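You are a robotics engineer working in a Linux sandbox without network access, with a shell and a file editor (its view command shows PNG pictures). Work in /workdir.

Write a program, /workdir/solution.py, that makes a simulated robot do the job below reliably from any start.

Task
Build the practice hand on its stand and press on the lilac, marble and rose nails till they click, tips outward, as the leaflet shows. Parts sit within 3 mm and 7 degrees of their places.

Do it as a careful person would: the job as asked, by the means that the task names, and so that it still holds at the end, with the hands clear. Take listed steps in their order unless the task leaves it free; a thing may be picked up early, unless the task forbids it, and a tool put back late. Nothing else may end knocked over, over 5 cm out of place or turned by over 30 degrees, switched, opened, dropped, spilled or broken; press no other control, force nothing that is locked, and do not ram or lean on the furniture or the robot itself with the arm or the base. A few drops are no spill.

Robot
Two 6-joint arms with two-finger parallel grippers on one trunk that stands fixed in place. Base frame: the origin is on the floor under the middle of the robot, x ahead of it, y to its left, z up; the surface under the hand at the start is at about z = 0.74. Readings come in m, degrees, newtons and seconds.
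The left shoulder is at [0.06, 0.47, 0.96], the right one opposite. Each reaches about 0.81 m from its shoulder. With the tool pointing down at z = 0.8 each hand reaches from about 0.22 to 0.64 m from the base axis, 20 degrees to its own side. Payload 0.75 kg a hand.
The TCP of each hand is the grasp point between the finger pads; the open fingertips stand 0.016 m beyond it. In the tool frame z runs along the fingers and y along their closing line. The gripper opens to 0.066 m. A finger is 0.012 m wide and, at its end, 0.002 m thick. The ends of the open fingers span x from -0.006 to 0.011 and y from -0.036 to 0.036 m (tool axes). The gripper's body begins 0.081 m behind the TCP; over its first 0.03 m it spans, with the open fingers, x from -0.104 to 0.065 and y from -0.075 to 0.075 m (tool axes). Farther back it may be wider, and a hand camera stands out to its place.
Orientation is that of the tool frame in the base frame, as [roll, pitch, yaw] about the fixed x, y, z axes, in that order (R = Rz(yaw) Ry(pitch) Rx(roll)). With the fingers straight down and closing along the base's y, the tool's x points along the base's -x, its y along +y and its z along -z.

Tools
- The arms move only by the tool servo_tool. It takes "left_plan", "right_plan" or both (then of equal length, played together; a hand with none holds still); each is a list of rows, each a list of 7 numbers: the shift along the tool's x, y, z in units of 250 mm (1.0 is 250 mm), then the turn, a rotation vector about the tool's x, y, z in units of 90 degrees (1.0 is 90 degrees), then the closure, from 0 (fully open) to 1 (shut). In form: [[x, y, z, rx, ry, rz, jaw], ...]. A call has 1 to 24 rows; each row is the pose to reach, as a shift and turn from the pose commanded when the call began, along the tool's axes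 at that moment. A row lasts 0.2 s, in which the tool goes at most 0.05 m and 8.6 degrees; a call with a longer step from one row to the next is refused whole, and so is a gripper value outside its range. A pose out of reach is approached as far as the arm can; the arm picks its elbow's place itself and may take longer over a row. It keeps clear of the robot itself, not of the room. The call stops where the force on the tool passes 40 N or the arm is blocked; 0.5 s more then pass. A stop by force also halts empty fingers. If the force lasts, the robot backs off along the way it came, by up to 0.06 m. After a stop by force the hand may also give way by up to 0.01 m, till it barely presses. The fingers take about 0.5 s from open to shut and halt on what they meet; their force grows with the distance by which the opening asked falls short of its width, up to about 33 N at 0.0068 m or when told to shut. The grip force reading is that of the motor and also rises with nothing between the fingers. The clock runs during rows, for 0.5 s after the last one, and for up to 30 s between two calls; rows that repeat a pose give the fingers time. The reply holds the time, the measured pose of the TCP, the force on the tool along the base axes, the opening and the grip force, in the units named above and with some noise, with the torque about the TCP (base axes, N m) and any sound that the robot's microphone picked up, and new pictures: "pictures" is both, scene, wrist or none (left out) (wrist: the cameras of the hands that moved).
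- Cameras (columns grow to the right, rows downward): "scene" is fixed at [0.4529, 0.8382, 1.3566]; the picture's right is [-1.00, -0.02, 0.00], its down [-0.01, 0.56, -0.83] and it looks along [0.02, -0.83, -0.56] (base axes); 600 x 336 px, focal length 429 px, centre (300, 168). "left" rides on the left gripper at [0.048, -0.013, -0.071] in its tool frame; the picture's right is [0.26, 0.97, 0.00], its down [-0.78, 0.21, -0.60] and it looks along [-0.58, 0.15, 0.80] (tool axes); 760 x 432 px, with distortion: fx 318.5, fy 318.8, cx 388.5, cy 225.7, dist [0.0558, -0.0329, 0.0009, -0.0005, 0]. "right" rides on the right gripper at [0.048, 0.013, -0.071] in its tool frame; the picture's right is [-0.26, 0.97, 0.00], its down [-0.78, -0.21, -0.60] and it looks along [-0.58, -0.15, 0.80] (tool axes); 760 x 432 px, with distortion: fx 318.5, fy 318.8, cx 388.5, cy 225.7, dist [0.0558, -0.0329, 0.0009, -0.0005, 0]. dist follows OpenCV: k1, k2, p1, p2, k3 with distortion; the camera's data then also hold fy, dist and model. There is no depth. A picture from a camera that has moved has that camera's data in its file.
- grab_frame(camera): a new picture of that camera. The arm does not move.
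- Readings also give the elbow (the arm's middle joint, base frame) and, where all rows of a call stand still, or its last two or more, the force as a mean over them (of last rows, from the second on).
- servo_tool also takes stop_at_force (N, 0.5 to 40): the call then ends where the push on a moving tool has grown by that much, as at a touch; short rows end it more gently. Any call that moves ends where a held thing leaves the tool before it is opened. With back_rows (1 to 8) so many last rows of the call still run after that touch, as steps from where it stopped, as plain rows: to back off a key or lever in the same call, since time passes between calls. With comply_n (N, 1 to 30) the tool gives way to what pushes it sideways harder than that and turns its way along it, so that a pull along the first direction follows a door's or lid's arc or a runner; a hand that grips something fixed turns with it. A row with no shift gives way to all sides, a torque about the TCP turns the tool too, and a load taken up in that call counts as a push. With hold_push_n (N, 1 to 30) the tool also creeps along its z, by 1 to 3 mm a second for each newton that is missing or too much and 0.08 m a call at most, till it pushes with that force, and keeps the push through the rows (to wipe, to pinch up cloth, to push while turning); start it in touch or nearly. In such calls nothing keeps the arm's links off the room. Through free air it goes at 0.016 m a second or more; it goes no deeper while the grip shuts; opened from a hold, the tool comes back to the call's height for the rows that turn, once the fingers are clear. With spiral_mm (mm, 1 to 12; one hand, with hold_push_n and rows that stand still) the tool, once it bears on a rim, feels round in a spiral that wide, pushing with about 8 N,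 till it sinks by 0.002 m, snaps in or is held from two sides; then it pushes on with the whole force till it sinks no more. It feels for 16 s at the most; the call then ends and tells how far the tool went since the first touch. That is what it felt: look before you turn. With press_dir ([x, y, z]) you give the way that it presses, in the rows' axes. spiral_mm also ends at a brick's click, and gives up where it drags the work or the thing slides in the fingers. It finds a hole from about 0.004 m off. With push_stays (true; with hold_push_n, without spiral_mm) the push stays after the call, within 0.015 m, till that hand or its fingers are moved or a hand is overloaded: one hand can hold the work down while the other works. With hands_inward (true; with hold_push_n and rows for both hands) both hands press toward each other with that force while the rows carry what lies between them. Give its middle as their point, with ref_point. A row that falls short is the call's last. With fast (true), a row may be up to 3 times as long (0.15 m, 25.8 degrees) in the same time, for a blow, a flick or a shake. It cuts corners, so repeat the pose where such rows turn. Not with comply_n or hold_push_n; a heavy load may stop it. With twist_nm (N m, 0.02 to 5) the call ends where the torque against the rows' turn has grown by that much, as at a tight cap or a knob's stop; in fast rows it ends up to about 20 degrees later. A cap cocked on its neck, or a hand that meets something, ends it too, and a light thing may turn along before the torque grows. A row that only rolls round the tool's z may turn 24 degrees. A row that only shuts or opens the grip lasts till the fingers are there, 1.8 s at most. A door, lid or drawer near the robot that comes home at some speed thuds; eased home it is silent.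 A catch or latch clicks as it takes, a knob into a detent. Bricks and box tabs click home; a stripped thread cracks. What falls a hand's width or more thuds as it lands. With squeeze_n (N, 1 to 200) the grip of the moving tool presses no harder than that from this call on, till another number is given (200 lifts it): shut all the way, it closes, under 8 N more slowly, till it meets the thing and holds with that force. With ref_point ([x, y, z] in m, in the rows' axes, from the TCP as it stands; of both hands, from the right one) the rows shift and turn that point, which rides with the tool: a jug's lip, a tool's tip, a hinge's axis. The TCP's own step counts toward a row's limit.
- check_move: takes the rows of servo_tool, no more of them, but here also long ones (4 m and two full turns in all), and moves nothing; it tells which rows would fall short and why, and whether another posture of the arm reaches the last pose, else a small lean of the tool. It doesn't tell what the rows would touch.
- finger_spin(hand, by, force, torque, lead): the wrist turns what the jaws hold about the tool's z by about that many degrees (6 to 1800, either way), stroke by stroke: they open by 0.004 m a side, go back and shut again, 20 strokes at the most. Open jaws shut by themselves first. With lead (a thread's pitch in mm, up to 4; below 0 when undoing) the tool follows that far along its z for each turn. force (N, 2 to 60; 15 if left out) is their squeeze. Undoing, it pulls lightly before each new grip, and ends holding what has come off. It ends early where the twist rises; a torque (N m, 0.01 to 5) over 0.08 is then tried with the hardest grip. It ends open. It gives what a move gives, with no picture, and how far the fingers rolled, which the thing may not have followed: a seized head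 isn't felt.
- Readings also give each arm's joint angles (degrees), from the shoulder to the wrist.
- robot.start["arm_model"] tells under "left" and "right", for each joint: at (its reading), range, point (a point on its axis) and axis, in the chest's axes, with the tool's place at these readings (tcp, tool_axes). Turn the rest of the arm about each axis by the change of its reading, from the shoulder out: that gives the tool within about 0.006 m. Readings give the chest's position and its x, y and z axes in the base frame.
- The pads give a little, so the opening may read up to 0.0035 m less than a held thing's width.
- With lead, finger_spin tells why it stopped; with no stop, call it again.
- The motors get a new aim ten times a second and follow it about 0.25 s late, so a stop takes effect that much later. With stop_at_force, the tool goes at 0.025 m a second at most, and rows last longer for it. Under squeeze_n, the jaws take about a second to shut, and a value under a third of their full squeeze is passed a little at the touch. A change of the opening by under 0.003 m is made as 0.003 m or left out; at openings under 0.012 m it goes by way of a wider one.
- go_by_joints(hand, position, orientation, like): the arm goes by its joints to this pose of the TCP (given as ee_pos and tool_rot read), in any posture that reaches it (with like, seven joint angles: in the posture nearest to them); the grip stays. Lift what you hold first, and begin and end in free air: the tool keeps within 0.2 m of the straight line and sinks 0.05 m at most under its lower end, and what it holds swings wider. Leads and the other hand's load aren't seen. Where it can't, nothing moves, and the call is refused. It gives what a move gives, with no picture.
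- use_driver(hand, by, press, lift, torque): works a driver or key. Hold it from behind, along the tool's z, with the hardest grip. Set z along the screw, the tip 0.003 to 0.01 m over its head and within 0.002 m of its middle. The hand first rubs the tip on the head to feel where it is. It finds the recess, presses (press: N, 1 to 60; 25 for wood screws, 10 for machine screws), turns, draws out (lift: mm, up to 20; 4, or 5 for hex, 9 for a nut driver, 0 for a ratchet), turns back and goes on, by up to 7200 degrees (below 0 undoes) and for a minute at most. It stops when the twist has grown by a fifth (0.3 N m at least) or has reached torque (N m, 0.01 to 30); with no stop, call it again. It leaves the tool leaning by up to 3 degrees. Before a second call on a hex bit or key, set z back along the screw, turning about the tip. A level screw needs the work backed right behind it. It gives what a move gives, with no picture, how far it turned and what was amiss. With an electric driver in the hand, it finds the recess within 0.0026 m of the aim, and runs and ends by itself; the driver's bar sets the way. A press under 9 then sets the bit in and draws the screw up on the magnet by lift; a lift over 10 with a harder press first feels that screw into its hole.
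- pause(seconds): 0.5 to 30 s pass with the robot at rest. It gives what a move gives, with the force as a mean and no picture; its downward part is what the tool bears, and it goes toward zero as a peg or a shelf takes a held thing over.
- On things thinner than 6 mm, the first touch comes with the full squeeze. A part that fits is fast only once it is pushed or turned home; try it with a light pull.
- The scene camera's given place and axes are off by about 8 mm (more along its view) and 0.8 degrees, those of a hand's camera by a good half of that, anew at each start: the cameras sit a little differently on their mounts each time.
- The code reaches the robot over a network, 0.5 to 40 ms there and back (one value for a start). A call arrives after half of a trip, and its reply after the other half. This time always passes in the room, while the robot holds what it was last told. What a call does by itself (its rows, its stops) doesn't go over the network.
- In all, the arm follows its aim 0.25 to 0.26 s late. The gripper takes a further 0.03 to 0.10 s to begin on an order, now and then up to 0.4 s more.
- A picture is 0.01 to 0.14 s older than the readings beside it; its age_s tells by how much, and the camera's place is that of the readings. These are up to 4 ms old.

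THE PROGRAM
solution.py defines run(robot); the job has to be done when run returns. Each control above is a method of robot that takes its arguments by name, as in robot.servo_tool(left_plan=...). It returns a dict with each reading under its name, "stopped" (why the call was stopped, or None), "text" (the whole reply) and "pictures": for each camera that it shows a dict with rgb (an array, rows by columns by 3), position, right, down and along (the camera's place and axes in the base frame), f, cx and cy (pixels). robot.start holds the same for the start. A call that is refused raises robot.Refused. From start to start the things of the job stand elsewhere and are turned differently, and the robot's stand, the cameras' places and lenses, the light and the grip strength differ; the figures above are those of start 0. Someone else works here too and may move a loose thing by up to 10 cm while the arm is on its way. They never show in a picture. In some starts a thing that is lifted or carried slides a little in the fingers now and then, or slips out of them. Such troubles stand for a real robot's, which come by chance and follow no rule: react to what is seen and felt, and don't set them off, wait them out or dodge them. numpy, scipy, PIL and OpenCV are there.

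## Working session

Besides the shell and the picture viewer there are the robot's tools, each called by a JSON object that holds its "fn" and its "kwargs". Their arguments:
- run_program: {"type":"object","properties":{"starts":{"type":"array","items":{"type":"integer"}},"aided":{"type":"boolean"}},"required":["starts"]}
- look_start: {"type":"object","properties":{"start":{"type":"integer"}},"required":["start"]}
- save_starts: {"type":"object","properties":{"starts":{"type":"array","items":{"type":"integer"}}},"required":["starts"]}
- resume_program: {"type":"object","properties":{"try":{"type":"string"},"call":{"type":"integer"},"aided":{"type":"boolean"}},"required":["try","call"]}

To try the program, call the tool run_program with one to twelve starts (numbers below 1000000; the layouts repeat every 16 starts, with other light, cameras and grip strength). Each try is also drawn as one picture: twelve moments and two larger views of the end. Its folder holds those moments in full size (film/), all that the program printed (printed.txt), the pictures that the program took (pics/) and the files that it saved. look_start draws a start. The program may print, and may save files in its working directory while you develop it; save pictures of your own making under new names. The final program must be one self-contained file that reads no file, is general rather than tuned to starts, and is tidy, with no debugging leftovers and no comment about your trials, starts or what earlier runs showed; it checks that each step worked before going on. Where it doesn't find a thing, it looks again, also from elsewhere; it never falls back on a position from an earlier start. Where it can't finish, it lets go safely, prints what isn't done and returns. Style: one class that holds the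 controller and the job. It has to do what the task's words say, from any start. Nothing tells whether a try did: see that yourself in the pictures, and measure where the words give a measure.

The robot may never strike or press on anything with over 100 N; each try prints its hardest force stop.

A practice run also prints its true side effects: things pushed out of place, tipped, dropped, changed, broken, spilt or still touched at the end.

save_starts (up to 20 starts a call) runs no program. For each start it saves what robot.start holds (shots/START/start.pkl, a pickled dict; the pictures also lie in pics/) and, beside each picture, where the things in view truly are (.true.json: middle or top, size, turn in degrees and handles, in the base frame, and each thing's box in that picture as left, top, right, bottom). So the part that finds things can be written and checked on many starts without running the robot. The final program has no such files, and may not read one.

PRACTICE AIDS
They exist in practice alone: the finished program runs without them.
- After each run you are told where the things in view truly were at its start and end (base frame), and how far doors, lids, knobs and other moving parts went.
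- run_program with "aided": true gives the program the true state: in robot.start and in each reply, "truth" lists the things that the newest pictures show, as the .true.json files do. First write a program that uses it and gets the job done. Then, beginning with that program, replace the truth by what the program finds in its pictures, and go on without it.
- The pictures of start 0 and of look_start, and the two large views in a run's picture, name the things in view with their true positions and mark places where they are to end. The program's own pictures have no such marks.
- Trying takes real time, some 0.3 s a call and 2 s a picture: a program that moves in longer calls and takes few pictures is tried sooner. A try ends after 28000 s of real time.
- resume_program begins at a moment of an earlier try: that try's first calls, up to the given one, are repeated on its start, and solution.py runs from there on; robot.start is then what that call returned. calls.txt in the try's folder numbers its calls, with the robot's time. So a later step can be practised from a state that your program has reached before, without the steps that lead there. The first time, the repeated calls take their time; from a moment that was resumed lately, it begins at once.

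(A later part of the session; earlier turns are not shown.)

```bash
cd /workdir; cat src/f_plan.py src/g_handle.py
```

```text
    # ------------------------------------------------------------ planning

    def other(self, arm):
        return self.left if arm is self.right else self.right

    def room(self, points, obstacles):
        """Least distance (mm) of points from the obstacles."""
        least = 0.1
        for body, T in obstacles:
            near = points[norm(points - apply(T, body.centre), axis=1) < body.radius + 0.02]
            if len(near):
                least = min(least, distance_to(body, apply(inv(T), near)))
        return least / MM

    def jaw_room(self, tool, width, obstacles):
        """The room for jaws so wide, which may come down on a board."""
        jaws = apply(tool, jaw_points(width))
        return self.room(jaws, [(body, T) for body, T in obstacles if BOARD not in body.tones or body.centre[2] > jaws[:, 2].min()])

    def obstacles(self, but=None):
        """Body and pose of all known things, but for one and what is on it."""
        ignored = [but, *self.family(but)] if but else []
        return self.fixtures + [(POST_WITH_NAIL if self.on_post(thing) else thing.kind.body, self.where(thing))
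                                for thing in self.known() if not any(thing is one for one in ignored)]

    def stretch(self, arm, wrists):
        """How awkward places of the wrist are to reach."""
        reach = norm(wrists - arm.points[1], axis=-1)
        return np.where((reach > REACH) | (reach < 0.2), np.inf, (np.maximum(reach - 0.54, 0) / 0.02) ** 2)

    def strain(self, arm, tool, width, obstacles, own=(), depth=0):
        """How awkward a tool pose is, with jaws so wide and a command so deep; infinite if out of reach or blocked."""
        stretch = self.stretch(arm, apply(tool, WRIST))
        if np.isinf(stretch):
            return np.inf
        housing, jaw_room = apply(tool, HOUSING), self.jaw_room(tool, width, obstacles)
        housing_room = min(self.room(housing, [*obstacles, *own]), (housing[:, 2].min() - TABLE) / MM - 4)
        q = self.joints_for(arm, tool) if housing_room > 2 and jaw_room > -1.5 else None
        platform_room = -1 if q is None else (apply(above(self.chain(arm, q)[0], -depth), HOUSING)[:, ::2] - PLATFORM).max(1).min() / MM
        if platform_room < 0:
            return np.inf
        into_leaflet = housing[:, 0] - max(0.55 if self.leaflet is None else self.leaflet[0], tool[0, 3] + 0.02) - 0.4 * (housing[:, 2] - TABLE)
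        margins = np.minimum(q - arm.limits[:, 0], arm.limits[:, 1] - q) / DEG
        lacks = np.r_[(20 - housing_room) / 6, 2 - jaw_room, (16 - platform_room) / 6, into_leaflet.max() / 0.01,
                      (20 - margins) / 10, (30 - q[4] / DEG) / 10]
        return stretch + np.sum(np.maximum(lacks, 0) ** 2)

    def strains(self, thing, grips, T):
        """The strain for each arm and grip on a thing at a pose."""
        obstacles, body, width = self.obstacles(thing), thing.kind.body, min(thing.kind.width + 6, 66)
        return np.array([[self.strain(arm, T @ grip.T, width, obstacles, [(body, T)]) for grip in grips] for arm in self.arms])

    def cheapest(self, costs, grips):
        k, g = np.unravel_index(costs.argmin(), costs.shape)
        return Bag(cost=costs[k, g], arm=self.arms[k], grip=grips[g], hold=grips[g].T, put=None, then=None)

    def seat_of(self, step):
        """Where a part belongs, also before what it goes on is there."""
        return (self.where(step.on.thing) if step.on.done else self.seat_of(step.on)) @ step.seat

    def fitting_costs(self, step, thing):
        """For each arm and grip, how awkward it is to fit the part with it."""
        seat, grips = self.seat_of(step), thing.kind.grips
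        costs = np.array([np.inf if grip.askew else grip.cost + grip.crowding for grip in grips]) + self.strains(thing, grips, seat)
        wrists = np.array([apply(seat @ shift(*step.fit.way[0]) @ grip.T, WRIST) for grip in grips])
        return np.where([np.isinf(self.stretch(arm, wrists)) for arm in self.arms], np.inf, costs)

    def taking_costs(self, thing, grips, side=np.eye(4)):
        """For each arm and grip, how awkward it is to take a thing with it; grips that this step has used before cost more."""
        uses = [[self.used[arm.name, id(grip)] for grip in grips] for arm in self.arms]
        return self.strains(thing, grips, self.where(thing) @ side) + 3 * np.array(uses)

    def plan(self, step, thing):
        """The arm and grip to take a part with; put is where the tool sets it down if that grip cannot fit it."""
        T, grips, give = self.where(thing), thing.kind.grips, self.fitting_costs(step, thing)
        again = give + (thing.kind.group == 'nail') * slant_costs(grips)
        if thing.kind.group in END_GRIPS and T[2, 2] < 0.6:
            return self.plan_turnover(thing, give)
        if thing.kind.group == 'nail' and T[2, 2] < 0:
            return self.plan_flip(thing, again)
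        take = self.taking_costs(thing, grips) + self.lies_flat(thing) * slant_costs(grips)
        best = self.cheapest(take + give, grips)
        if self.engaged(step, thing):
            best.hold = shift(z=2 * (thing.kind.group == 'nail')) @ best.hold
        elif best.cost > RELAY_COST + 3:
            best = min(best, self.plan_relay(thing, (grips, take + [grip.cost for grip in grips]), (grips, again)), key=COST)
        return best

    def plan_turnover(self, thing, give):
        """For a part that has rolled over: one hand takes it by its end and offers it to the other in the air."""
        T, grips, ends = self.where(thing), thing.kind.grips, END_GRIPS[thing.kind.group]
        side = turned(thing.kind.body, spin('y', -90 * round(np.arctan2(-T[2, 0], T[2, 2]) / (90 * DEG))))
        take = self.taking_costs(thing, ends, side) + [end.cost for end in ends]
        give = np.minimum(give, 2 * RELAY_COST) + [np.inf if grip.askew else grip.cost for grip in grips]
        firsts, seconds = np.array([side @ end.T @ TIP for end in ends]), np.array([grip.T @ TIP for grip in grips])
        angles = np.arccos(np.clip(firsts[:, :3, 2] @ seconds[:, :3, 2].T, -1, 1)) / DEG
        apart = (cdist(firsts[:, :3, 3], seconds[:, :3, 3]) > 0.023) & (np.abs(angles - 110) < 55)
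        bounds = take[:, :, None] + give[::-1, None] + np.where(apart, ((angles - 90) / 12) ** 2, np.inf)
        best = Bag(cost=np.inf)
        for k, i, j in zip(*np.unravel_index(np.argsort(bounds, None)[:600], bounds.shape)):
            if bounds[k, i, j] >= best.cost - 1:
                break
            arm, taker, hold = self.arms[k], self.arms[1 - k], side @ ends[i].T
            for air in self.meeting_poses(arm, firsts[i], seconds[j]):
                cost = bounds[k, i, j]
                for mm, width in (0, thing.kind.width + 6), (38, 66):
                    if cost < best.cost:
                        cost += self.strain(taker, air @ shift(z=mm) @ grips[j].T, width, [(OTHER_HAND, air @ hold)])
                if cost < best.cost:
                    cost += self.strain(arm, air @ hold, thing.kind.width, [])
                if cost < best.cost:
                    best = Bag(cost=cost, arm=arm, grip=ends[i], hold=hold, put=None, air=air,
                               then=Bag(arm=taker, grip=grips[j], hold=grips[j].T))
        return best

    def meeting_poses(self, arm, first, second):
        """Poses of a part at which this arm's fingertips and the other's, given in its frame, come to it from their own sides."""
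        a, b = first[:3, 2], second[:3, 2]
        y, z = (b - a) * arm.side / norm(b - a), -(a + b) / norm(a + b)
        between = inv(pose((first + second)[:3, 3] / 2, np.c_[np.cross(y, z), y, z]))
        return [pose((x, y, 0.89)) @ spin('z', yaw) @ between for x, y, yaw in product((0.32, 0.39), (-0.05, 0.05), (0, 30, -30))]

    def plan_flip(self, thing, give):
        """For a nail on its back: flips it over if it can well be taken for that, or else moves it to where it can."""
        grips, take = thing.kind.grips, self.taking_costs(thing, [FLIP_TAKE], ON_ITS_BACK)
        for margin in (0.03, 0.015) if take.min() < 15 else ():
            plan = self.plan_relay(thing, (FLIP_ENDS, take + [end.cost for end in FLIP_ENDS]), (grips, give), margin)
            if np.isfinite(plan.cost):
                plan.grip = FLIP_TAKE
                break
        else:
            take = self.taking_costs(thing, grips, ON_ITS_BACK) + [grip.cost for grip in grips] + slant_costs(grips) / 4
            plan = self.plan_relay(thing, (grips, take), ([FLIP_TAKE], np.zeros((2, 1))), 0.02)
        if np.isfinite(plan.cost):
            plan.hold = ON_ITS_BACK @ plan.grip.T
        return plan

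    def free_places(self, thing, margin):
        """Poses at which a part would lie on a flat spot with so much empty room around it."""
        grid, body = 0.004, thing.kind.body
        xs, ys = np.arange(self.table_edge + 0.012, self.leaflet[0], grid), np.arange(-0.3, 0.4, grid)
        floor = np.stack(np.broadcast_arrays(xs[:, None], ys, TABLE), -1)
        eye = np.array([0.4, 0, 20.0])
        others = [(own, inv(pose(eye)) @ T) for own, T in self.obstacles(thing)]
        heights = np.maximum((1 - first_met(others, floor.reshape(-1, 3) - eye)[0]) * (eye[2] - TABLE), 0).reshape(floor.shape[:2])
        heights = np.pad(heights, 1, constant_values=1)
        low, high = body.points.min(0) - margin, body.points.max(0) + margin
        footprint = box(np.linspace(low[0], high[0], 12), np.linspace(low[1], high[1], 16), (0,))
        places = []
        for x, y, yaw in product(xs[::4], ys[::6], range(0, 360, 30)):
            T = pose((x, y, TABLE)) @ spin('z', yaw) @ pose(-body.centre * (1, 1, 0))
            cells = np.clip(np.round((apply(T, footprint)[:, :2] - (xs[0], ys[0])) / grid).astype(int) + 1, 0, np.array(heights.shape) - 1)
            under = heights[cells[:, 0], cells[:, 1]]
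            if under.max() < 0.012 and np.ptp(under) < 0.0015:
                places.append(above(T, (under.max() - body.points[:, 2].min()) / MM))
        return np.array(places).reshape(-1, 4, 4)

    def plan_relay(self, thing, first, second, margin=0.012):
        """Finds a place to set a part down with one of the first grips and take it with one of the second.

        Each comes as the grips and their costs for either arm.
        """
        places, obstacles, width = self.free_places(thing, margin), self.obstacles(thing), min(thing.kind.width + 10, 66)
        legs = []
        for grips, costs in first, second:
            wrists = np.einsum('pij,gj->pgi', places[:, :3, :3], [apply(grip.T, WRIST) for grip in grips]) + places[:, None, :3, 3]
            rough = np.stack([self.stretch(arm, wrists) for arm in self.arms], 1) + costs
            legs.append((rough.reshape(len(places), costs.size), costs, grips))
        best = Bag(cost=np.inf)
        detour = 3 * norm(places[:, :3, 3] - self.where(thing)[:3, 3], axis=1)
        bounds = RELAY_COST + detour + sum(rough.min(1) for rough, _, _ in legs)
        for p in np.argsort(bounds)[:300]:
            if bounds[p] >= best.cost - 1:
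                break
            choices = []
            for rough, costs, grips in legs:
                options = [np.unravel_index(i, costs.shape) for i in np.argsort(rough[p])[:4]]
                choices.append(min((costs[k, g] + self.strain(self.arms[k], places[p] @ grips[g].T, width, obstacles), k, g) for k, g in options))
            cost, k, g = choices[0]
            cost += choices[1][0] + detour[p] + RELAY_COST
            if cost < best.cost:
                grip = first[0][g]
                best = Bag(cost=cost, arm=self.arms[k], grip=grip, hold=grip.T, put=places[p] @ grip.T, then=None)
        return best

    def plan_hold(self, arm, finger, busy):
        """A pose in which shut jaws hold the palm down near a finger, clear of the other hand at its poses."""
        palm = self.steps['palm'].thing
        T, obstacles = self.where(palm), self.obstacles(palm) + self.family_shapes(palm) + [(OTHER_HAND, tool) for tool in busy]
        costs = [hold.cost + norm((hold.T @ TIP - finger.T)[:2, 3]) / 0.015 for hold in PALM_HOLDS]
        bounds = costs + self.stretch(arm, np.array([apply(T @ hold.T, WRIST) for hold in PALM_HOLDS]))
        best = Bag(cost=np.inf)
        for k in np.argsort(bounds):
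            if bounds[k] >= best.cost - 1:
                break
            cost = 0
            for mm in (0, 30):
                if cost < best.cost:
                    tool = above(T @ PALM_HOLDS[k].T, mm)
                    cost = max(cost, costs[k] + self.strain(arm, tool, 0, obstacles, [(PALM.body, T)], PRESS_DEPTH))
            if cost < best.cost:
                best = Bag(cost=cost, T=PALM_HOLDS[k].T)
        return best

    def plan_press(self, nail):
        """The arm and the turn of its tool to press a nail with, and where the other hand holds the palm."""
        T, options = self.where(nail), []
        for arm, press in product(self.arms, NAIL_PRESSES):
            tool = self.pressing_pose(nail, T @ press.T)
            change = norm(to_twist(inv(self.tool(arm)) @ tool) / spread(200, 30))
            cost = press.cost + press.crowding + min(change, 2) + 3 * self.used[arm.name, id(press)]
            options.append(Bag(cost=cost + self.strain(arm, tool, 0, self.obstacles(nail.parent), depth=PRESS_DEPTH), arm=arm, press=press, tool=tool))
        best = Bag(cost=np.inf)
        for option in sorted(options, key=COST)[:20]:
            if option.cost + 6 < best.cost:
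                option.hold = self.plan_hold(self.other(option.arm), nail.parent, [above(option.tool, mm) for mm in (0, 20)])
                option.cost += option.hold.cost
                best = min(best, option, key=COST)
        return best

    def pressing_pose(self, nail, turn):
        """The pose, turned like this, in which shut jaws touch a nail's top."""
        return pose(apply(self.where(nail), NAIL_TOP) - turn[:3, :3] @ lowest_corner(turn), turn[:3, :3])

    def family_shapes(self, thing):
        return [(member.kind.body, self.where(member)) for member in self.family(thing)]

    def best_stand_shift(self):
        """How far to pull the stand so that the arms reach the work on it, the palm's seat with the arm that can fetch the palm."""
        T, obstacles, palm = self.where(self.stand), self.obstacles(self.stand), self.steps['palm']
        take = self.taking_costs(self.find(PALM)[0], PALM.grips)
        take = np.minimum(take, np.minimum(take.min(1, keepdims=True), RELAY_COST) + RELAY_COST)
        jobs = [(step, step.kind.grips, take * 2 if step is palm else 0) for step in self.work() if not step.done]
        jobs += [(palm, PALM_HOLDS, np.array(barred)) for barred in ([[0], [np.inf]], [[np.inf], [0]])]
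        jobs = [(np.array([apply(self.seat_of(step) @ grip.T, WRIST) for grip in grips]),
                 np.array([np.inf if grip.askew else grip.cost for grip in grips]) + extra) for step, grips, extra in jobs]
        plates = [apply(T, box(np.linspace(-1, 1, 19) * (90 - inset), np.linspace(-1, 1, 21) * (100 - inset), (3,)) * MM) for inset in (0, 10, 20)]
< truncated lines 238-252 >
.../ 40) ** 2 + ((pitch + 15) / 25) ** 2
            if cost < best[0]:
                best = min(best, (cost + self.strain(arm, T, 66, []), T), key=lambda option: option[0])
        return best[1]

    def low_vantage(self, thing):
        """The arm and a pose from which its camera sees a thing closely and from low down."""
        options = []
        for arm, yaw, lean in product(self.arms, range(0, 360, 30), (42, 30, 18)):
            T = self.aim_camera(arm, spin('z', yaw) @ spin('y', -lean) @ DOWN, self.middle(thing), 0.12)
            T = above(T, max(0, TABLE + 0.025 - apply(T, jaw_points(66))[:, 2].min()) / MM)
            options.append(Bag(cost=self.strain(arm, T, 66, self.obstacles()) + (42 - lean) / 3, arm=arm, tool=T))
        return min(options, key=COST)

    def aim_camera(self, arm, turn, target, distance):
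        """The pose with this turn from which the camera shows the target clear of the jaws."""
        sight = np.array([-0.42, 0.1 * arm.side, 0.9])
        return pose(target - turn[:3, :3] @ (sight / norm(sight) * distance + arm.mount[:3, 3]), turn[:3, :3])
    # ------------------------------------------------------------ handling

    def travel(self, arm, goal):
        """Takes the hand and its load to a pose, no higher over the things on the way than is safe."""
        start, ends = self.tool(arm), (arm.q, self.joints_for(arm, goal))
        if ends[1] is None:
            raise Setback('out of reach')
        points = np.vstack([HOUSING, jaw_points(arm.width)[::3]])
        if arm.load:
            points = np.vstack([points, apply(arm.load.T, arm.load.kind.body.points)])
        obstacles = self.obstacles(arm.load)
        way = [start] + [self.true_chain(arm, q)[0] for q in self.straight(arm, *ends, 12)]
        lowest = np.array([apply(T, points)[:, 2].min() for T in way])
        for height in TABLE + np.arange(40, 130, 10) * MM:
            raised = [above(T, max(height - low, 0) / MM) for T, low in zip(way, lowest)]
            if all(self.room(apply(T, points), obstacles) > 20 for T in raised):
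                break
        path = [arm.q]
        for T in [*raised[:-1:3], raised[-1], goal]:
            q = self.joints_for(arm, T, path[-1])
            if q is not None and np.abs(q - path[-1]).max() > 0.05 * DEG:
                path += self.straight(arm, path[-1], q, 30)
        self.drive(arm, path[1:] + [ends[1]])

    def rise(self, arm, mm):
        """Lifts the hand straight up, or draws it back if it cannot reach that."""
        T = self.tool(arm)
        for goal in above(T, mm), above(T, mm / 2) @ shift(z=-mm / 2), T @ shift(z=-mm):
            if self.joints_for(arm, goal, arm.q) is not None:
                return self.move(arm, goal, 8)

    def park(self, arm):
        goal = pose((0.31, 0.36 * arm.side, 0.95)) @ DOWN
        if norm(self.tool(arm)[:3, 3] - goal[:3, 3]) > 0.05:
            self.travel(arm, goal)

    def inspect(self, target, distance, yaw=0, arm=None):
        """Looks down at a place, with the given arm or the nearer one."""
        nearer = self.left if target[1] > 0 else self.right
        for arm in [arm] if arm else (nearer, self.other(nearer)):
            goal = self.vantage(arm, np.array([*target[:2], TABLE + 0.01]), distance, -arm.side * yaw)
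            if goal is not None:
                self.park(self.other(arm))
                if not arm.load:
                    self.set_jaws(arm, 66)
                self.travel(arm, goal)
                return self.look(arm)

    def examine(self, thing):
        """Finds out whether a stray nail or cradle bar has come to lie on its back."""
        is_nail = thing.kind.group == 'nail'
        shows_underside = shows_nail_underside if is_nail else shows_cradle_underside
        upside_down = False
        for yaw in (0, 70, -50):
            view = self.inspect(self.middle(thing), 0.17 if is_nail else 0.2, yaw)
            if thing.T is None:
                return
            if view and thing.seen:
                upside_down |= shows_underside(view, inv(self.trace_camera(view.arm)[0]) @ self.where(thing))
        if upside_down != (thing.T[2, 2] < 0):
            self.declare(thing, thing.T @ (ON_ITS_BACK if is_nail else turned(thing.kind.body, DOWN)), thing.kind.doubt / 2)
        if is_nail:
            self.find_height(thing, ON_ITS_BACK if upside_down else np.eye(4))
        if thing.T is not None:
            thing.last = None

    def find_height(self, nail, side):
        """Finds out how high a stray nail lies, which shows only from low down."""
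        T, spot, play = nail.T, self.low_vantage(nail), spread((2, 2, 1.5), (1, 1, 4))
        if np.isfinite(spot.cost) and T[2, 3] < TABLE + 0.03:
            self.park(self.other(spot.arm))
            self.set_jaws(spot.arm, 66)
            self.travel(spot.arm, spot.tool)
            view, flat = self.snap(spot.arm), pose([*T[:2, 3], TABLE]) @ spin('z', np.arctan2(-T[0, 1], T[1, 1]) / DEG) @ side
            trials = [self.try_pose(view, nail, nail.kind, above(flat, height), play) for height in range(-2, 23, 4)]
            best = max(trials, key=lambda trial: trial.score * (self.room(trial.middle[None], self.obstacles(nail)) > 0.5))
            if best.score > 0.5:
                self.declare(nail, best.T, play)
                self.observe(view)

    def identify(self, finger):
        """Tells which of the loose fingers this is by its length and girth, which only close looks from above show."""
        loose = [thing for thing in self.things if thing.kind.group == 'finger' and thing.parent is None]
        kinds, scores = {thing.kind.name: thing.kind for thing in loose}, Counter()
        for yaw in (0, 70, -50) if len(kinds) > 1 else ():
            view = self.inspect(self.middle(finger), 0.2, yaw)
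            if finger.T is None:
                return
            if view and finger.shown > 0.85:
                scores.update({name: max(map(SCORE, self.try_variants(view, finger, kind))) for name, kind in kinds.items()})
                (_, best), (_, second) = scores.most_common(2)
                if best > second + 0.08:
                    break
        kind = kinds[scores.most_common(1)[0][0]] if scores else finger.kind
        if kind is not finger.kind:
            rival = min((thing for thing in loose if thing.kind is kind), key=self.trust_in)
            for thing, new in (rival, finger.kind), (finger, kind):
                if thing.T is not None:
                    self.declare(thing, thing.T @ pose(thing.kind.body.centre - new.body.centre), new.doubt / 2)
                thing.kind, thing.trust = new, 0
        finger.trust = 1

    def opening(self, tool, thing):
        """The widest that the jaws should open around a thing without touching its neighbours."""
        widths = np.minimum(thing.kind.width + np.array([9, 6] if self.lies_flat(thing) else [14, 11, 8, 6]), 66)
        return next((width for width in widths if self.jaw_room(tool, width, self.obstacles(thing)) > 1.5), widths[-1])

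    def confirm(self, thing, expected):
        """Makes sure that the last look showed a thing about where it was expected."""
        if thing.T is not None and not thing.seen and thing.shown > 0.25:
            self.lose(thing)
        if thing.T is None or np.any(np.abs(to_twist(inv(expected) @ self.where(thing))) > spread(9, 12)):
            raise Setback(f'the {thing.kind.name} is not where it was')
        if thing.parent is None and thing is not self.stand:
            self.rest(thing)

    def reach_for(self, thing, plan, aloft):
        """Brings the open jaws around a thing, looking at it twice on the way."""
        arm, expected = plan.arm, self.where(thing)
        up = expected[:3, 2] if aloft else np.array([0, 0, 1])

        def over(mm):
            return pose(up * mm * MM) @ self.where(thing) @ plan.hold

        self.set_jaws(arm, 66)
        hover = self.aim_camera(arm, over(0), self.middle(thing), 0.155 + thing.kind.body.radius / 3)
        self.travel(arm, hover if self.joints_for(arm, hover) is not None else over(50))
        self.loosen(thing, spread((2, 2, 0.5), (1, 1, 3)))
        view = self.look(arm)
        if thing.T is not None and thing.parent is None and thing is not self.stand and thing.shown > 0.8:
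            self.reconsider(view, thing)
        self.confirm(thing, expected)
        height = next((mm for mm in (22, 30, 38) if self.room(apply(over(mm), jaw_points(66)), self.obstacles()) > 6), 46)
        self.move(arm, over(38 if aloft else height), 10)
        self.look(arm)
        self.confirm(thing, expected)
        self.set_jaws(arm, 45 if plan.grip.askew else self.opening(over(0), thing))
        self.settle(arm, over(height - 6), within=(1, 1, 1.5 if aloft else 3))
        if self.lies_flat(thing):
            # the pads have to rest on the surface to get low enough
            self.move(arm, over(5), 5)
            self.look(arm)
            self.confirm(thing, expected)
            self.settle(arm, over(4), TIP[:3, 3], (0.8, 0.8, 0.8), tries=6)
            self.bear_down(arm, over(0), 7)
            self.relax(arm)
        else:
            self.move(arm, over(2), 5)
            self.settle(arm, over(0), TIP[:3, 3], (0.8, 0.8, 0.7), tries=6)

    def lies_flat(self, thing):
        return thing.kind.group == 'nail' and self.middle(thing)[2] < TABLE + 0.016

    def on_post(self, thing):
        return thing.kind.group == 'nail' and thing.parent is None and 0.016 < self.middle(thing)[2] - TABLE < 0.026

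    def grasp(self, thing, plan):
        """Takes hold of a thing on the table or in the other hand."""
        arm, aloft = plan.arm, self.other(plan.arm).load is thing
        if not aloft:
            self.park(self.other(arm))
        self.used[arm.name, id(plan.grip)] += 1
        self.reach_for(thing, plan, aloft)
        self.set_jaws(arm, 0)
        if not (arm.width > 4 and (plan.grip.askew or thing is self.stand or abs(arm.width + 1 - thing.kind.width) < 3 + thing.kind.width / 15)):
            self.set_jaws(arm, arm.width + 25)
            if self.lies_flat(thing):
                self.lose(thing)
            raise Setback(f'the jaws did not close on the {thing.kind.name} as they should')
        if thing.kind.group == 'nail':
            # its sloping flanks would shoot it out of a hard grip
            self.slacken(arm, NAIL_SQUEEZE)
        if self.on_post(thing):
            self.fixtures.append((POST, self.where(thing)))
        self.hand_over(thing, arm)
        arm.load, pads = thing, inv(thing.T) @ TIP
        self.loosen(thing, spread((0.7, 2, 0.7), (4, 1.5, 4)), pads)
        if not plan.grip.askew:
            # the pads centre a part and square it up
            A, noise = np.zeros((3, len(self.doubt))), np.diag([0.6 * MM, 1.5 * DEG, 1.5 * DEG]) ** 2
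            A[:, thing.slots] = adjoint(inv(pads))[1::2]
            self.correct(A, inv(noise), solve(noise, to_twist(inv(plan.hold @ TIP) @ pads)[1::2]), 0)

    def draw_out(self, arm):
        """Draws a held nail out sideways from under what would be in the way of lifting it."""
        T, obstacles = self.tool(arm), self.obstacles(arm.load)
        points = apply(T, np.vstack([apply(arm.load.T, arm.load.kind.body.points), jaw_points(arm.width)]))

        def cost(slide):
            way = [shift(*slide / 2, 3)] + [shift(*slide, mm) for mm in range(3, 40, 6)]
            return norm(slide) / 12 - min(0, *(self.room(apply(at, points), obstacles) for at in way))

        slide = min((mm * spin('z', yaw)[:2, 0] for mm in (0, 8, 16, 24) for yaw in range(0, 360, 30)), key=cost)
        if slide.any():
            self.move(arm, shift(*slide, 2) @ T, 4)

    def pass_over(self, thing, plan):
        """Offers the held part to the other hand; puts it back if that does not take it."""
        giver, taker, origin = plan.arm, plan.then.arm, self.tool(plan.arm)
        try:
            self.rise(giver, 30)
            self.travel(giver, plan.air @ plan.hold)
            self.look(giver)
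            self.grasp(thing, plan.then)
        except Setback:
            self.draw_back(taker)
            if giver.load:
                self.put_down(giver, origin)
            raise
        self.release(giver, giver.width + 14)
        self.draw_back(giver)

    def draw_back(self, arm):
        self.move(arm, self.tool(arm) @ shift(z=-45), 8)
        self.park(arm)

    def reconsider(self, view, thing):
        """Tries whether a close picture shows a thing turned otherwise."""
        own, *rivals = self.try_variants(view, thing, thing.kind)
        best = max(rivals, key=SCORE)
        if best.score > max(own.score + 0.04, 0.5):
            self.lose(thing)
            self.adopt(best)

    def let_go(self, arm, parent=None, rise=35):
        thing = arm.load
        self.relax(arm)
        width = 66 if thing is self.stand else max(self.opening(self.tool(arm), thing), arm.width + 7)
        self.hand_over(thing, parent)
        if thing.kind.group == 'nail':
            # the pads guide it as it falls
            self.release(arm, arm.width + 4)
            self.set_jaws(arm, width)
        else:
            # around a finger, wider jaws could wedge between the cradle bar's dividers
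            self.release(arm, thing.kind.width + 4.2 if thing.kind.group == 'finger' else width)
        self.rise(arm, rise)
        self.set_jaws(arm, 66)

    def put_down(self, arm, tool):
        """Sets the held part down with the tool at this pose and finds out how it lies."""
        thing = arm.load
        self.travel(arm, above(tool, 12))
        self.settle(arm, above(tool, 8), within=(3, 3, 1.5), tries=3)
        low = max(0.5, (apply(tool @ thing.T, thing.kind.body.points)[:, 2].min() - apply(tool, jaw_points(arm.width))[:, 2].min()) / MM + PAD_BEYOND_TIP)
        self.move(arm, above(tool, low + 0.5), 4)
        self.settle(arm, above(tool, low), TIP[:3, 3], (3, 3, 1), tries=3)
        if thing.kind.group == 'nail':
            self.bear_down(arm, tool, 6)
        self.let_go(arm)
        self.lose(thing)
        self.inspect(apply(thing.last, thing.kind.body.centre), 0.19, 30, arm)

    def set_aside(self, arm, step=None):
        """Puts a part down that cannot be fitted as it is held."""
        thing = arm.load
        take = np.array([[0 if one is arm else np.inf] for one in self.arms])
        give = np.minimum(self.fitting_costs(step, thing), 50) if step else np.zeros((2, len(thing.kind.grips)))
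        plan = self.plan_relay(thing, ([Bag(T=inv(thing.T))], take), (thing.kind.grips, give))
        if np.isinf(plan.cost):
            low = apply(self.where(thing), thing.kind.body.points)
            drop = next(mm for mm in range(400) if self.room(low - (0, 0, mm * MM), self.obstacles(thing)) < 3 or low[:, 2].min() - mm * MM < TABLE)
            plan.put = above(self.tool(arm), -drop)
        self.put_down(arm, plan.put)
```

```bash
cd /workdir; cat src/d_arm.py; cat src/b4_grips.py
```

```text
    # ------------------------------------------------------------ arm model

    def make_arm(self, name, side):
        start = self.robot.start
        model = start['arm_model'][name]
        chest = np.array(start['chest position'])
        axes = np.array(model['axis'])[JOINTS]
        tool = Rotation.from_matrix(np.array(model['tool_axes']).T).as_matrix()
        camera = Rotation.from_matrix(np.array([[0.2564 * side, 0.9666, 0], [-0.7757, 0.2058 * side, -0.5967],
                                                [-0.5765, 0.1529 * side, 0.8026]]).T).as_matrix()
        return Bag(name=name, side=side, at=np.array(model['at'])[JOINTS] * DEG,
                   limits=np.array(model['range'])[JOINTS] * DEG, points=np.array(model['point'])[JOINTS] + chest,
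                   axes=axes / norm(axes, axis=1)[:, None], tool=pose(model['tcp'] + chest, tool),
                   mount=pose((0.0483, -0.0126 * side, -0.0708), camera), errors=np.zeros(len(ARM_SPREAD)),
                   q=None, aim=None, jaw=0.0, push=0, load=None, tint=None)

    def chain(self, arm, q):
        """The tool's pose as it is read at these joint angles, and its Jacobian in the base frame."""
        T, axes, points = np.eye(4), [], []
        for axis, point, angle in zip(arm.axes, arm.points, q - arm.at):
            axes.append(T[:3, :3] @ axis)
            points.append(apply(T, point))
            R = rotation(axis * angle)
            T = T @ pose(point - R @ point, R)
        T = T @ arm.tool
        axes = np.array(axes)
        return T, np.vstack([np.cross(axes, T[:3, 3] - np.array(points)).T, axes.T])

    def leverage(self, T, J):
        """How far each joint lifts the weight of the hand."""
        return J[2] + np.cross(J[3:].T, -0.12 * T[:3, 2])[:, 2]

    def error_basis(self, T, J):
        """How joint offsets, a tool offset, sag and local play move the true tool, as twists in its own frame."""
        own = np.kron(np.eye(2), T[:3, :3].T) @ J
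        return np.c_[own, np.eye(6), (own * self.leverage(T, J))[:, [1, 2, 4]], np.eye(6), np.zeros((6, 6))]

    def true_chain(self, arm, q):
        T, J = self.chain(arm, q)
        return T @ from_twist(self.error_basis(T, J) @ arm.errors), J

    def tool(self, arm):
        return self.true_chain(arm, arm.q)[0]

    def miss(self, T, goal):
        return np.r_[goal[:3, 3] - T[:3, 3], Rotation.from_matrix(goal[:3, :3] @ T[:3, :3].T).as_rotvec()]

    def joints_for(self, arm, goal, seed=None):
        """Joint angles that bring the true tool to the goal, or None."""
        wrist = apply(goal, WRIST) - arm.points[1]
        if norm(wrist) > REACH + 0.012:
            return None
        q = seed
        if q is None:
            bearing = np.arctan2(wrist[1], wrist[0])
            bend = np.arccos(min(norm(wrist) / 0.606, 0.99))
            q = np.array([-arm.side * bearing, np.pi / 2 - bend, 2 * bend, 0, np.pi / 2 - bend, 0])
            q[5] = to_twist(inv(self.chain(arm, q)[0]) @ goal)[5] * np.sign(arm.axes[5] @ arm.tool[:3, 2])
        for _ in range(25):
            T, J = self.true_chain(arm, q)
            error = self.miss(T, goal)
            if norm(error) < 2e-5:
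                break
            step = solve(J.T @ J + 1e-5 * np.eye(6), J.T @ error)
            q = q + step * min(1, 0.4 / np.abs(step).max())
        else:
            return None
        if seed is None:
            q[5] = (q[5] + np.pi) % (2 * np.pi) - np.pi
        inside = np.all((q > arm.limits[:, 0] + 4 * DEG) & (q < arm.limits[:, 1] - 4 * DEG))
        return q if inside and q[2] > 14 * DEG and q[4] > 10 * DEG else None

    def dead_band(self, arm, q):
        """Middle and half width of the range of (command - angle) within which friction holds each joint."""
        lever = -self.leverage(*self.chain(arm, q))
        middle = np.array([0, -0.03 - 2.95 * lever[1], -1.1 * lever[2], 0, 0, 0])
        half = np.array([0.13, 0.45 + 1.42 * lever[1], 0.45, 0.2, 0.25, 0.15])
        return middle * DEG, half * DEG

    # ------------------------------------------------------------ arm motion

    def take_readings(self, reply):
        self.reply = reply
        self.clicks += any(line.startswith('heard') and ('snap' in line or 'click' in line) for line in reply['text'].splitlines())
        for arm in self.arms:
            read = pose(reply[arm.name + '_ee_pos'],
                        Rotation.from_euler('xyz', reply[arm.name + '_tool_rot'], degrees=True).as_matrix())
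            q = np.array(reply[arm.name + '_joint angles'])[JOINTS] * DEG
            T, J = self.chain(arm, q)
            weight = spread(0.1, 0.04) ** -2
            q += solve(J.T * weight @ J + np.eye(6) / (0.05 * DEG) ** 2, J.T * weight @ self.miss(T, read))
            if arm.q is not None:
                self.forget_play(arm, np.exp(-norm(q - arm.q) / (40 * DEG)))
            arm.q = q
            arm.width = reply[arm.name + '_gripper_width'] / MM
            if arm.aim is None:
                arm.aim = arm.q + self.dead_band(arm, arm.q)[0]

    def send(self, arm, aims, **options):
        """Commands joint angles, one row each."""
        back = inv(self.chain(arm, arm.aim)[0])
        scale = np.repeat([0.25, np.pi / 2], 3)
        rows = [[*map(float, to_twist(back @ self.chain(arm, q)[0]) / scale), float(arm.jaw)] for q in aims]
        try:
            reply = self.robot.servo_tool(**{arm.name + '_plan': rows}, **options)
        except self.robot.Refused as refusal:
            raise Setback(f'a move was refused: {refusal}') from refusal
        self.take_readings(reply)
        arm.aim = arm.q if reply['stopped'] or 'out of reach' in reply['text'] else aims[-1]
        if arm.load and arm.jaw == 1 and (arm.width < 2 or 'left the tool' in (reply['stopped'] or '')):
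            thing, arm.load = arm.load, None
            self.lose(thing)
            raise Setback(f'the {thing.kind.name} slipped out')
        if reply['stopped']:
            raise Setback(f'the {arm.name} hand was stopped')
        return reply

    def drive(self, arm, path):
        """Runs through joint angles, adding to each command what friction takes from it; notes if it then bears on something."""
        self.relax(arm)
        before, way = arm.q, np.zeros(6)
        offset = arm.aim - arm.q - self.dead_band(arm, arm.q)[0]
        moved = np.abs(np.array(path) - arm.q).max(0) > 0.01 * DEG
        aims = []
        for q in path:
            way = np.where(np.abs(q - before) > 0.01 * DEG, np.sign(q - before), way)
            middle, half = self.dead_band(arm, q)
            if not aims:
                aims.append(arm.q + self.dead_band(arm, arm.q)[0] + offset + 0.8 * way * half)
            aims.append(q + middle + offset + way * half)
            before = q
        aims += [aims[-1]] * 2 + [before + middle + offset]
        aims = self.short_steps(arm, aims)
        while len(aims) > 24:
            self.send(arm, aims[:20])
            aims = aims[20:]
        push = self.send(arm, aims)[arm.name + '_ft_force'][2]
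        if push > TOUCH:
            arm.push = push
        else:
            arm.aim = np.where(moved, arm.q + self.dead_band(arm, arm.q)[0], arm.aim)

    def short_steps(self, arm, aims):
        """Splits rows that would go farther than a row may."""
        rows, last = [], arm.aim
        for q in aims:
            step = self.miss(self.chain(arm, last)[0], self.chain(arm, q)[0])
            n = int(max(norm(step[:3]) / 0.046, norm(step[3:]) / (8 * DEG))) + 1
            rows += [last + (q - last) * k / n for k in range(1, n + 1)]
            last = q
        return rows

    def straight(self, arm, q0, q1, step):
        """Joint angles along a straight line of the tool, in steps of so many millimetres."""
        T0, T1 = self.true_chain(arm, q0)[0], self.true_chain(arm, q1)[0]
        n = int(max(norm(T1[:3, 3] - T0[:3, 3]) / (step * MM), np.abs(q1 - q0).max() / (7 * DEG))) + 1
        path = []
        for share in np.arange(1, n) / n:
            q = q0 + (q1 - q0) * share
            T = self.true_chain(arm, q)[0]
            T[:3, 3] = T0[:3, 3] + (T1[:3, 3] - T0[:3, 3]) * share
            exact = self.joints_for(arm, T, q)
            path.append(q if exact is None else exact)
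        return path + [q1]

    def move(self, arm, goal, step=6):
        """Moves the true tool straight to a pose."""
        q = self.joints_for(arm, goal, arm.q)
        if q is None:
            raise Setback('out of reach')
        self.drive(arm, self.straight(arm, arm.q, q, step))

    def settle(self, arm, goal, point=(0, 0, 0), within=(0.5, 0.5, 1.0), frame=np.eye(3), tries=12):
        """Brings a point that rides with the tool to its place, to so many millimetres along the frame's axes.

        It goes no lower than where it touches something, and tells how far that is above the place (mm).
        """
        weight = 1 / spread(within, 1.5)
        turn = np.kron(np.eye(2), frame.T)
        raised = 0
        for _ in range(tries):
            if arm.push:
                self.relax(arm)
                raised = max(raised, (apply(self.tool(arm), point) - apply(goal, point))[2] / MM + 0.3)
            T, J = self.true_chain(arm, arm.q)
            error = self.miss(T, goal)
            error[:3] = apply(above(goal, raised), point) - apply(T, point)
            error = weight * (turn @ error)
            if np.abs(error).max() < 1:
                break
            J[:3] += np.cross(J[3:].T, T[:3, :3] @ point).T
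            J = weight[:, None] * (turn @ J)
            options = []
            for count in range(1, 7):
                for chosen in map(list, combinations(range(6), count)):
                    step = np.zeros(6)
                    step[chosen] = np.linalg.lstsq(J[:, chosen], error, rcond=None)[0]
                    options.append((norm(error - J @ step) ** 2 + norm(J[:, chosen] * JITTER[chosen]) ** 2, step))
            left, step = min(options, key=lambda option: option[0])
            if left > 0.9 * error @ error and np.abs(error).max() < 1.6:
                break
            self.drive(arm, [arm.q + step / max(1, np.abs(step).max() / (6 * DEG))])
        if norm(apply(above(goal, raised), point) - apply(self.tool(arm), point)) > 6 * MM:
            raise Setback(f'the {arm.name} hand does not get to its place')
        return raised

    def press(self, arm, goal, point, force):
        """Bears down by so many newtons more with a point that rides with the tool, keeping it over its place."""
        T, J = self.true_chain(arm, arm.q)
        level = self.joints_for(arm, above(goal, (apply(T, point) - apply(goal, point))[2] / MM), arm.q)
        step = np.zeros(6) if level is None else 0.5 * (level - arm.q)
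        kick = 0.5 * self.dead_band(arm, arm.q)[1] * np.sign(step) * (np.abs(step) > 0.05 * DEG)
        step += J.T @ np.r_[0, 0, -1, np.cross(T[:3, :3] @ point, (0, 0, -1))] * force / STIFFNESS
        reply = self.send(arm, [arm.aim + step * k / 3 + kick for k in (1, 2, 3, 3, 3)] + [arm.aim + step])
        arm.push = max(reply[arm.name + '_ft_force'][2], 1)

    def bear_down(self, arm, goal, force, till=lambda: False):
        """Lowers the fingertips over their place till they bear on something with this force, or till told."""
        point = lowest_corner(goal)
        for _ in range(6 + force // 3):
            if arm.push > force - 1.5 or till():
                break
            if (apply(goal, point) - apply(self.tool(arm), point))[2] > 8 * MM:
                raise Setback(f'the {arm.name} hand finds nothing to press on')
            self.press(arm, goal, point, np.clip(0.7 * (force - arm.push), 2, 3 if arm.push < 4 else 6))

    def relax(self, arm):
        """Takes a push off without moving."""
        if arm.push:
            arm.push, step = 0, arm.q + self.dead_band(arm, arm.q)[0] - arm.aim
            self.send(arm, self.short_steps(arm, [arm.aim + step * k / 4 for k in (1, 2, 3, 4)]))

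    def set_jaws(self, arm, width):
        """Opens the jaws to so many millimetres; 0 grips."""
        jaw = float(np.clip(1 - width / 66, 0, 1))
        if jaw != arm.jaw:
            arm.jaw = jaw
            self.send(arm, [arm.aim], squeeze_n=200)
            if width == 0 or arm.width < min(width, 66) - 4:
                self.send(arm, [arm.aim] * 2)
            if 10 < arm.width < min(width, 66) - 4:
                # jaws that are wedged between things would lift them
                self.set_jaws(arm, arm.width - 4)

    def slacken(self, arm, force):
        """Squeezes with no more than this force till the jaws are set anew."""
        self.send(arm, [arm.aim] * 4, squeeze_n=force)

    def release(self, arm, width):
        """Opens from a slack grip, as the pads would flick a light part away from a hard one."""
        arm.load = None
        with suppress(Setback):
            self.slacken(arm, 2)
        self.set_jaws(arm, width)
# ---------------------------------------------------------------- the gripper's shape and its grips (mm)

TIP = shift(3, 0, 16)
PAD_BEYOND_TIP = 1.7
WRIST = np.array([0, 0, -0.2])
# rail, jaw roots, motor, bracket, camera and wrist
BLOCKS = (((-20, 30), (-75, 75), (-104, -77)), ((-33, 30), (-45, 45), (-77, -45)), ((-35, 20), (-24, 24), (-140, -104)),
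          ((-108, -35), (-26, 26), (-142, -96)), ((30, 66), (-27, 27), (-98, -70)), ((-36, 36), (-36, 36), (-220, -140)))
HOUSING = np.vstack([box(*(np.linspace(low, high, 2 + (high - low) // 26) for low, high in block)) for block in BLOCKS]) * MM
BLADE = np.array([(x, y, z) for z, left, right, inner, outer in
                  (np.array([16, -1.9, 8, 0, 1.75]) + share * np.array([-58, -20.7, 11.5, 5.6, 25]) for share in np.linspace(0, 1, 14) ** 2)
                  for x in np.linspace(left, right, 5) for y in (inner, outer)]) * MM


def jaw_points(width):
    return np.vstack([(BLADE + (0, width * MM / 2, 0)) * (1, side, 1) for side in (1, -1)])


def lowest_corner(tool):
    """The point of the fingertips, in the tool frame, that first meets a level surface."""
    return apply(TIP, np.array([-5 * np.clip(tool[2, 0] / 0.15, -1, 1), 0, PAD_BEYOND_TIP]) * MM)


OTHER_HAND = shape(*[(box(*(np.add(span, (-8, 8)) for span in block)), DARK) for block in BLOCKS], (jaw_points(28) / MM, DARK))


def distance_to(body, points):
    """How far points, given in the body's frame, at least lie outside it."""
    return np.maximum.reduceat(points @ body.planes[:, :3].T + body.planes[:, 3], body.first, axis=1).min()


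def leaning(x, y, z, yaw, lean):
    """The tool's pose with the fingertips at a point, at a heading and leant towards its camera."""
    return shift(x, y, z) @ spin('z', yaw) @ spin('y', -lean) @ DOWN @ inv(TIP)


def grips_at(spots, watched=(0, 0, 0), askew=False):
    """Tool poses in a part's frame for spots (x, y, z of the fingertips, heading, cost), flipped and leant.

    A grip costs more if the camera faces away from the watched point. Askew grips only serve to bring a part nearer.
    """
    grips = []
    for (x, y, z, yaw, cost), flip, lean in product(spots, (0, 180), range(-48, 49, 8)):
        T = leaning(x, y, z + 5 * abs(np.sin(lean * DEG)), yaw + flip, lean)
        blind = apply(inv(T), np.array(watched) * MM)[0] > 20 * MM
        grips.append(Bag(T=T, cost=cost + (lean / 20) ** 2 + 2 * blind, crowding=0, askew=askew))
    return grips


def grips_for(kind):
    if kind is STAND:
        return grips_at([(-10, 21, 28, 90, 0), (-10, 21, 28, 0, 0)], (-10, 21, 28))
    if kind is CRADLE:
        return cradle_grips((0, 7, -7, 14, -14), 0)
    if kind is PALM:
        return grips_at([(0.5, 51, 7, 90, 0)])
    if kind.group == 'nail':
        return nail_grips([(0, 6, -1.7, 90, 0)]) + grips_at([(0, 0, -1, 90 + a, 12) for a in (25, -25)], askew=True)
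    spots = [(0, -y, z, 90, ((y - 28) / 12) ** 2 + cost) for y in np.arange(22, kind.length - 22, 9) for z, cost in ((-4, 0), (-1.5, 4))]
    return grips_at(spots, (0, 16, 0)) + grips_at([(0, -28, -4, 90 + a, abs(a) / 2) for a in (20, -20, 40, -40)], askew=True)


def slant_costs(grips):
    """Slanting pads touch the surface with a corner only, and slide over a nail that lies flat on it."""
    return np.array([(np.arccos(-grip.T[2, 2].clip(-1)) / (7 * DEG)) ** 2 for grip in grips])


def cradle_grips(angles, best):
    """Grips across the cradle bar at angles along its arc."""
    return grips_at([(126 * np.sin(a * DEG), 120 - 126 * np.cos(a * DEG), 5, a, ((abs(a) - best) / 8) ** 2) for a in angles])


def nail_grips(spots):
    """Slanting pads are shifted to meet the nail where it is widest; leaning out over its tip leaves room for the other hand."""
    grips = grips_at(spots, (0, 40, 0))
    for grip in grips:
        grip.T = shift(y=4.5 * grip.T[1, 2]) @ grip.T
        grip.crowding = np.clip(26 - np.arcsin(grip.T[1, 2]) / DEG, 0, 30) / 3
    return grips


for _kind in KINDS:
    _kind.grips = grips_for(_kind)
PEG_GRIPS = grips_at([(20, -70.2, 12.8, 90 + a, 25 + abs(a) / 2) for a in (0, 20, -20)], (20, -70, 13))
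END_GRIPS = {'finger': grips_at([(0, -7, -4, 90, 0)], (0, -30, 0)), 'cradle': cradle_grips((21, -21, 14, -14), 21)}
# a nail on its back is taken at a slant and swung round till it hangs root down, past upright, from where it falls over
FLIP_TAKE = Bag(T=leaning(0, 9, 3.5, 270, -43), cost=0, askew=False)
FLIP_ENDS = [Bag(T=leaning(0, 8, 6.5, 90, lean), cost=cost) for lean, cost in ((58, 0), (56, 1), (53.5, 6))]
NAIL_PRESSES = nail_grips([(0, 0, 0, 90 + a, abs(a) / 15) for a in (0, 35, -35, 60, -60)])
PALM_HOLDS = grips_at([(x, y, 24.1 + PAD_BEYOND_TIP, yaw, 0) for yaw in range(0, 180, 20)
                       for x, y in ((0, -42), (20, -38), (-20, -38), (0, -22), (24, -14), (-20, -18), (0, 0))], (0, -15, 24))
```

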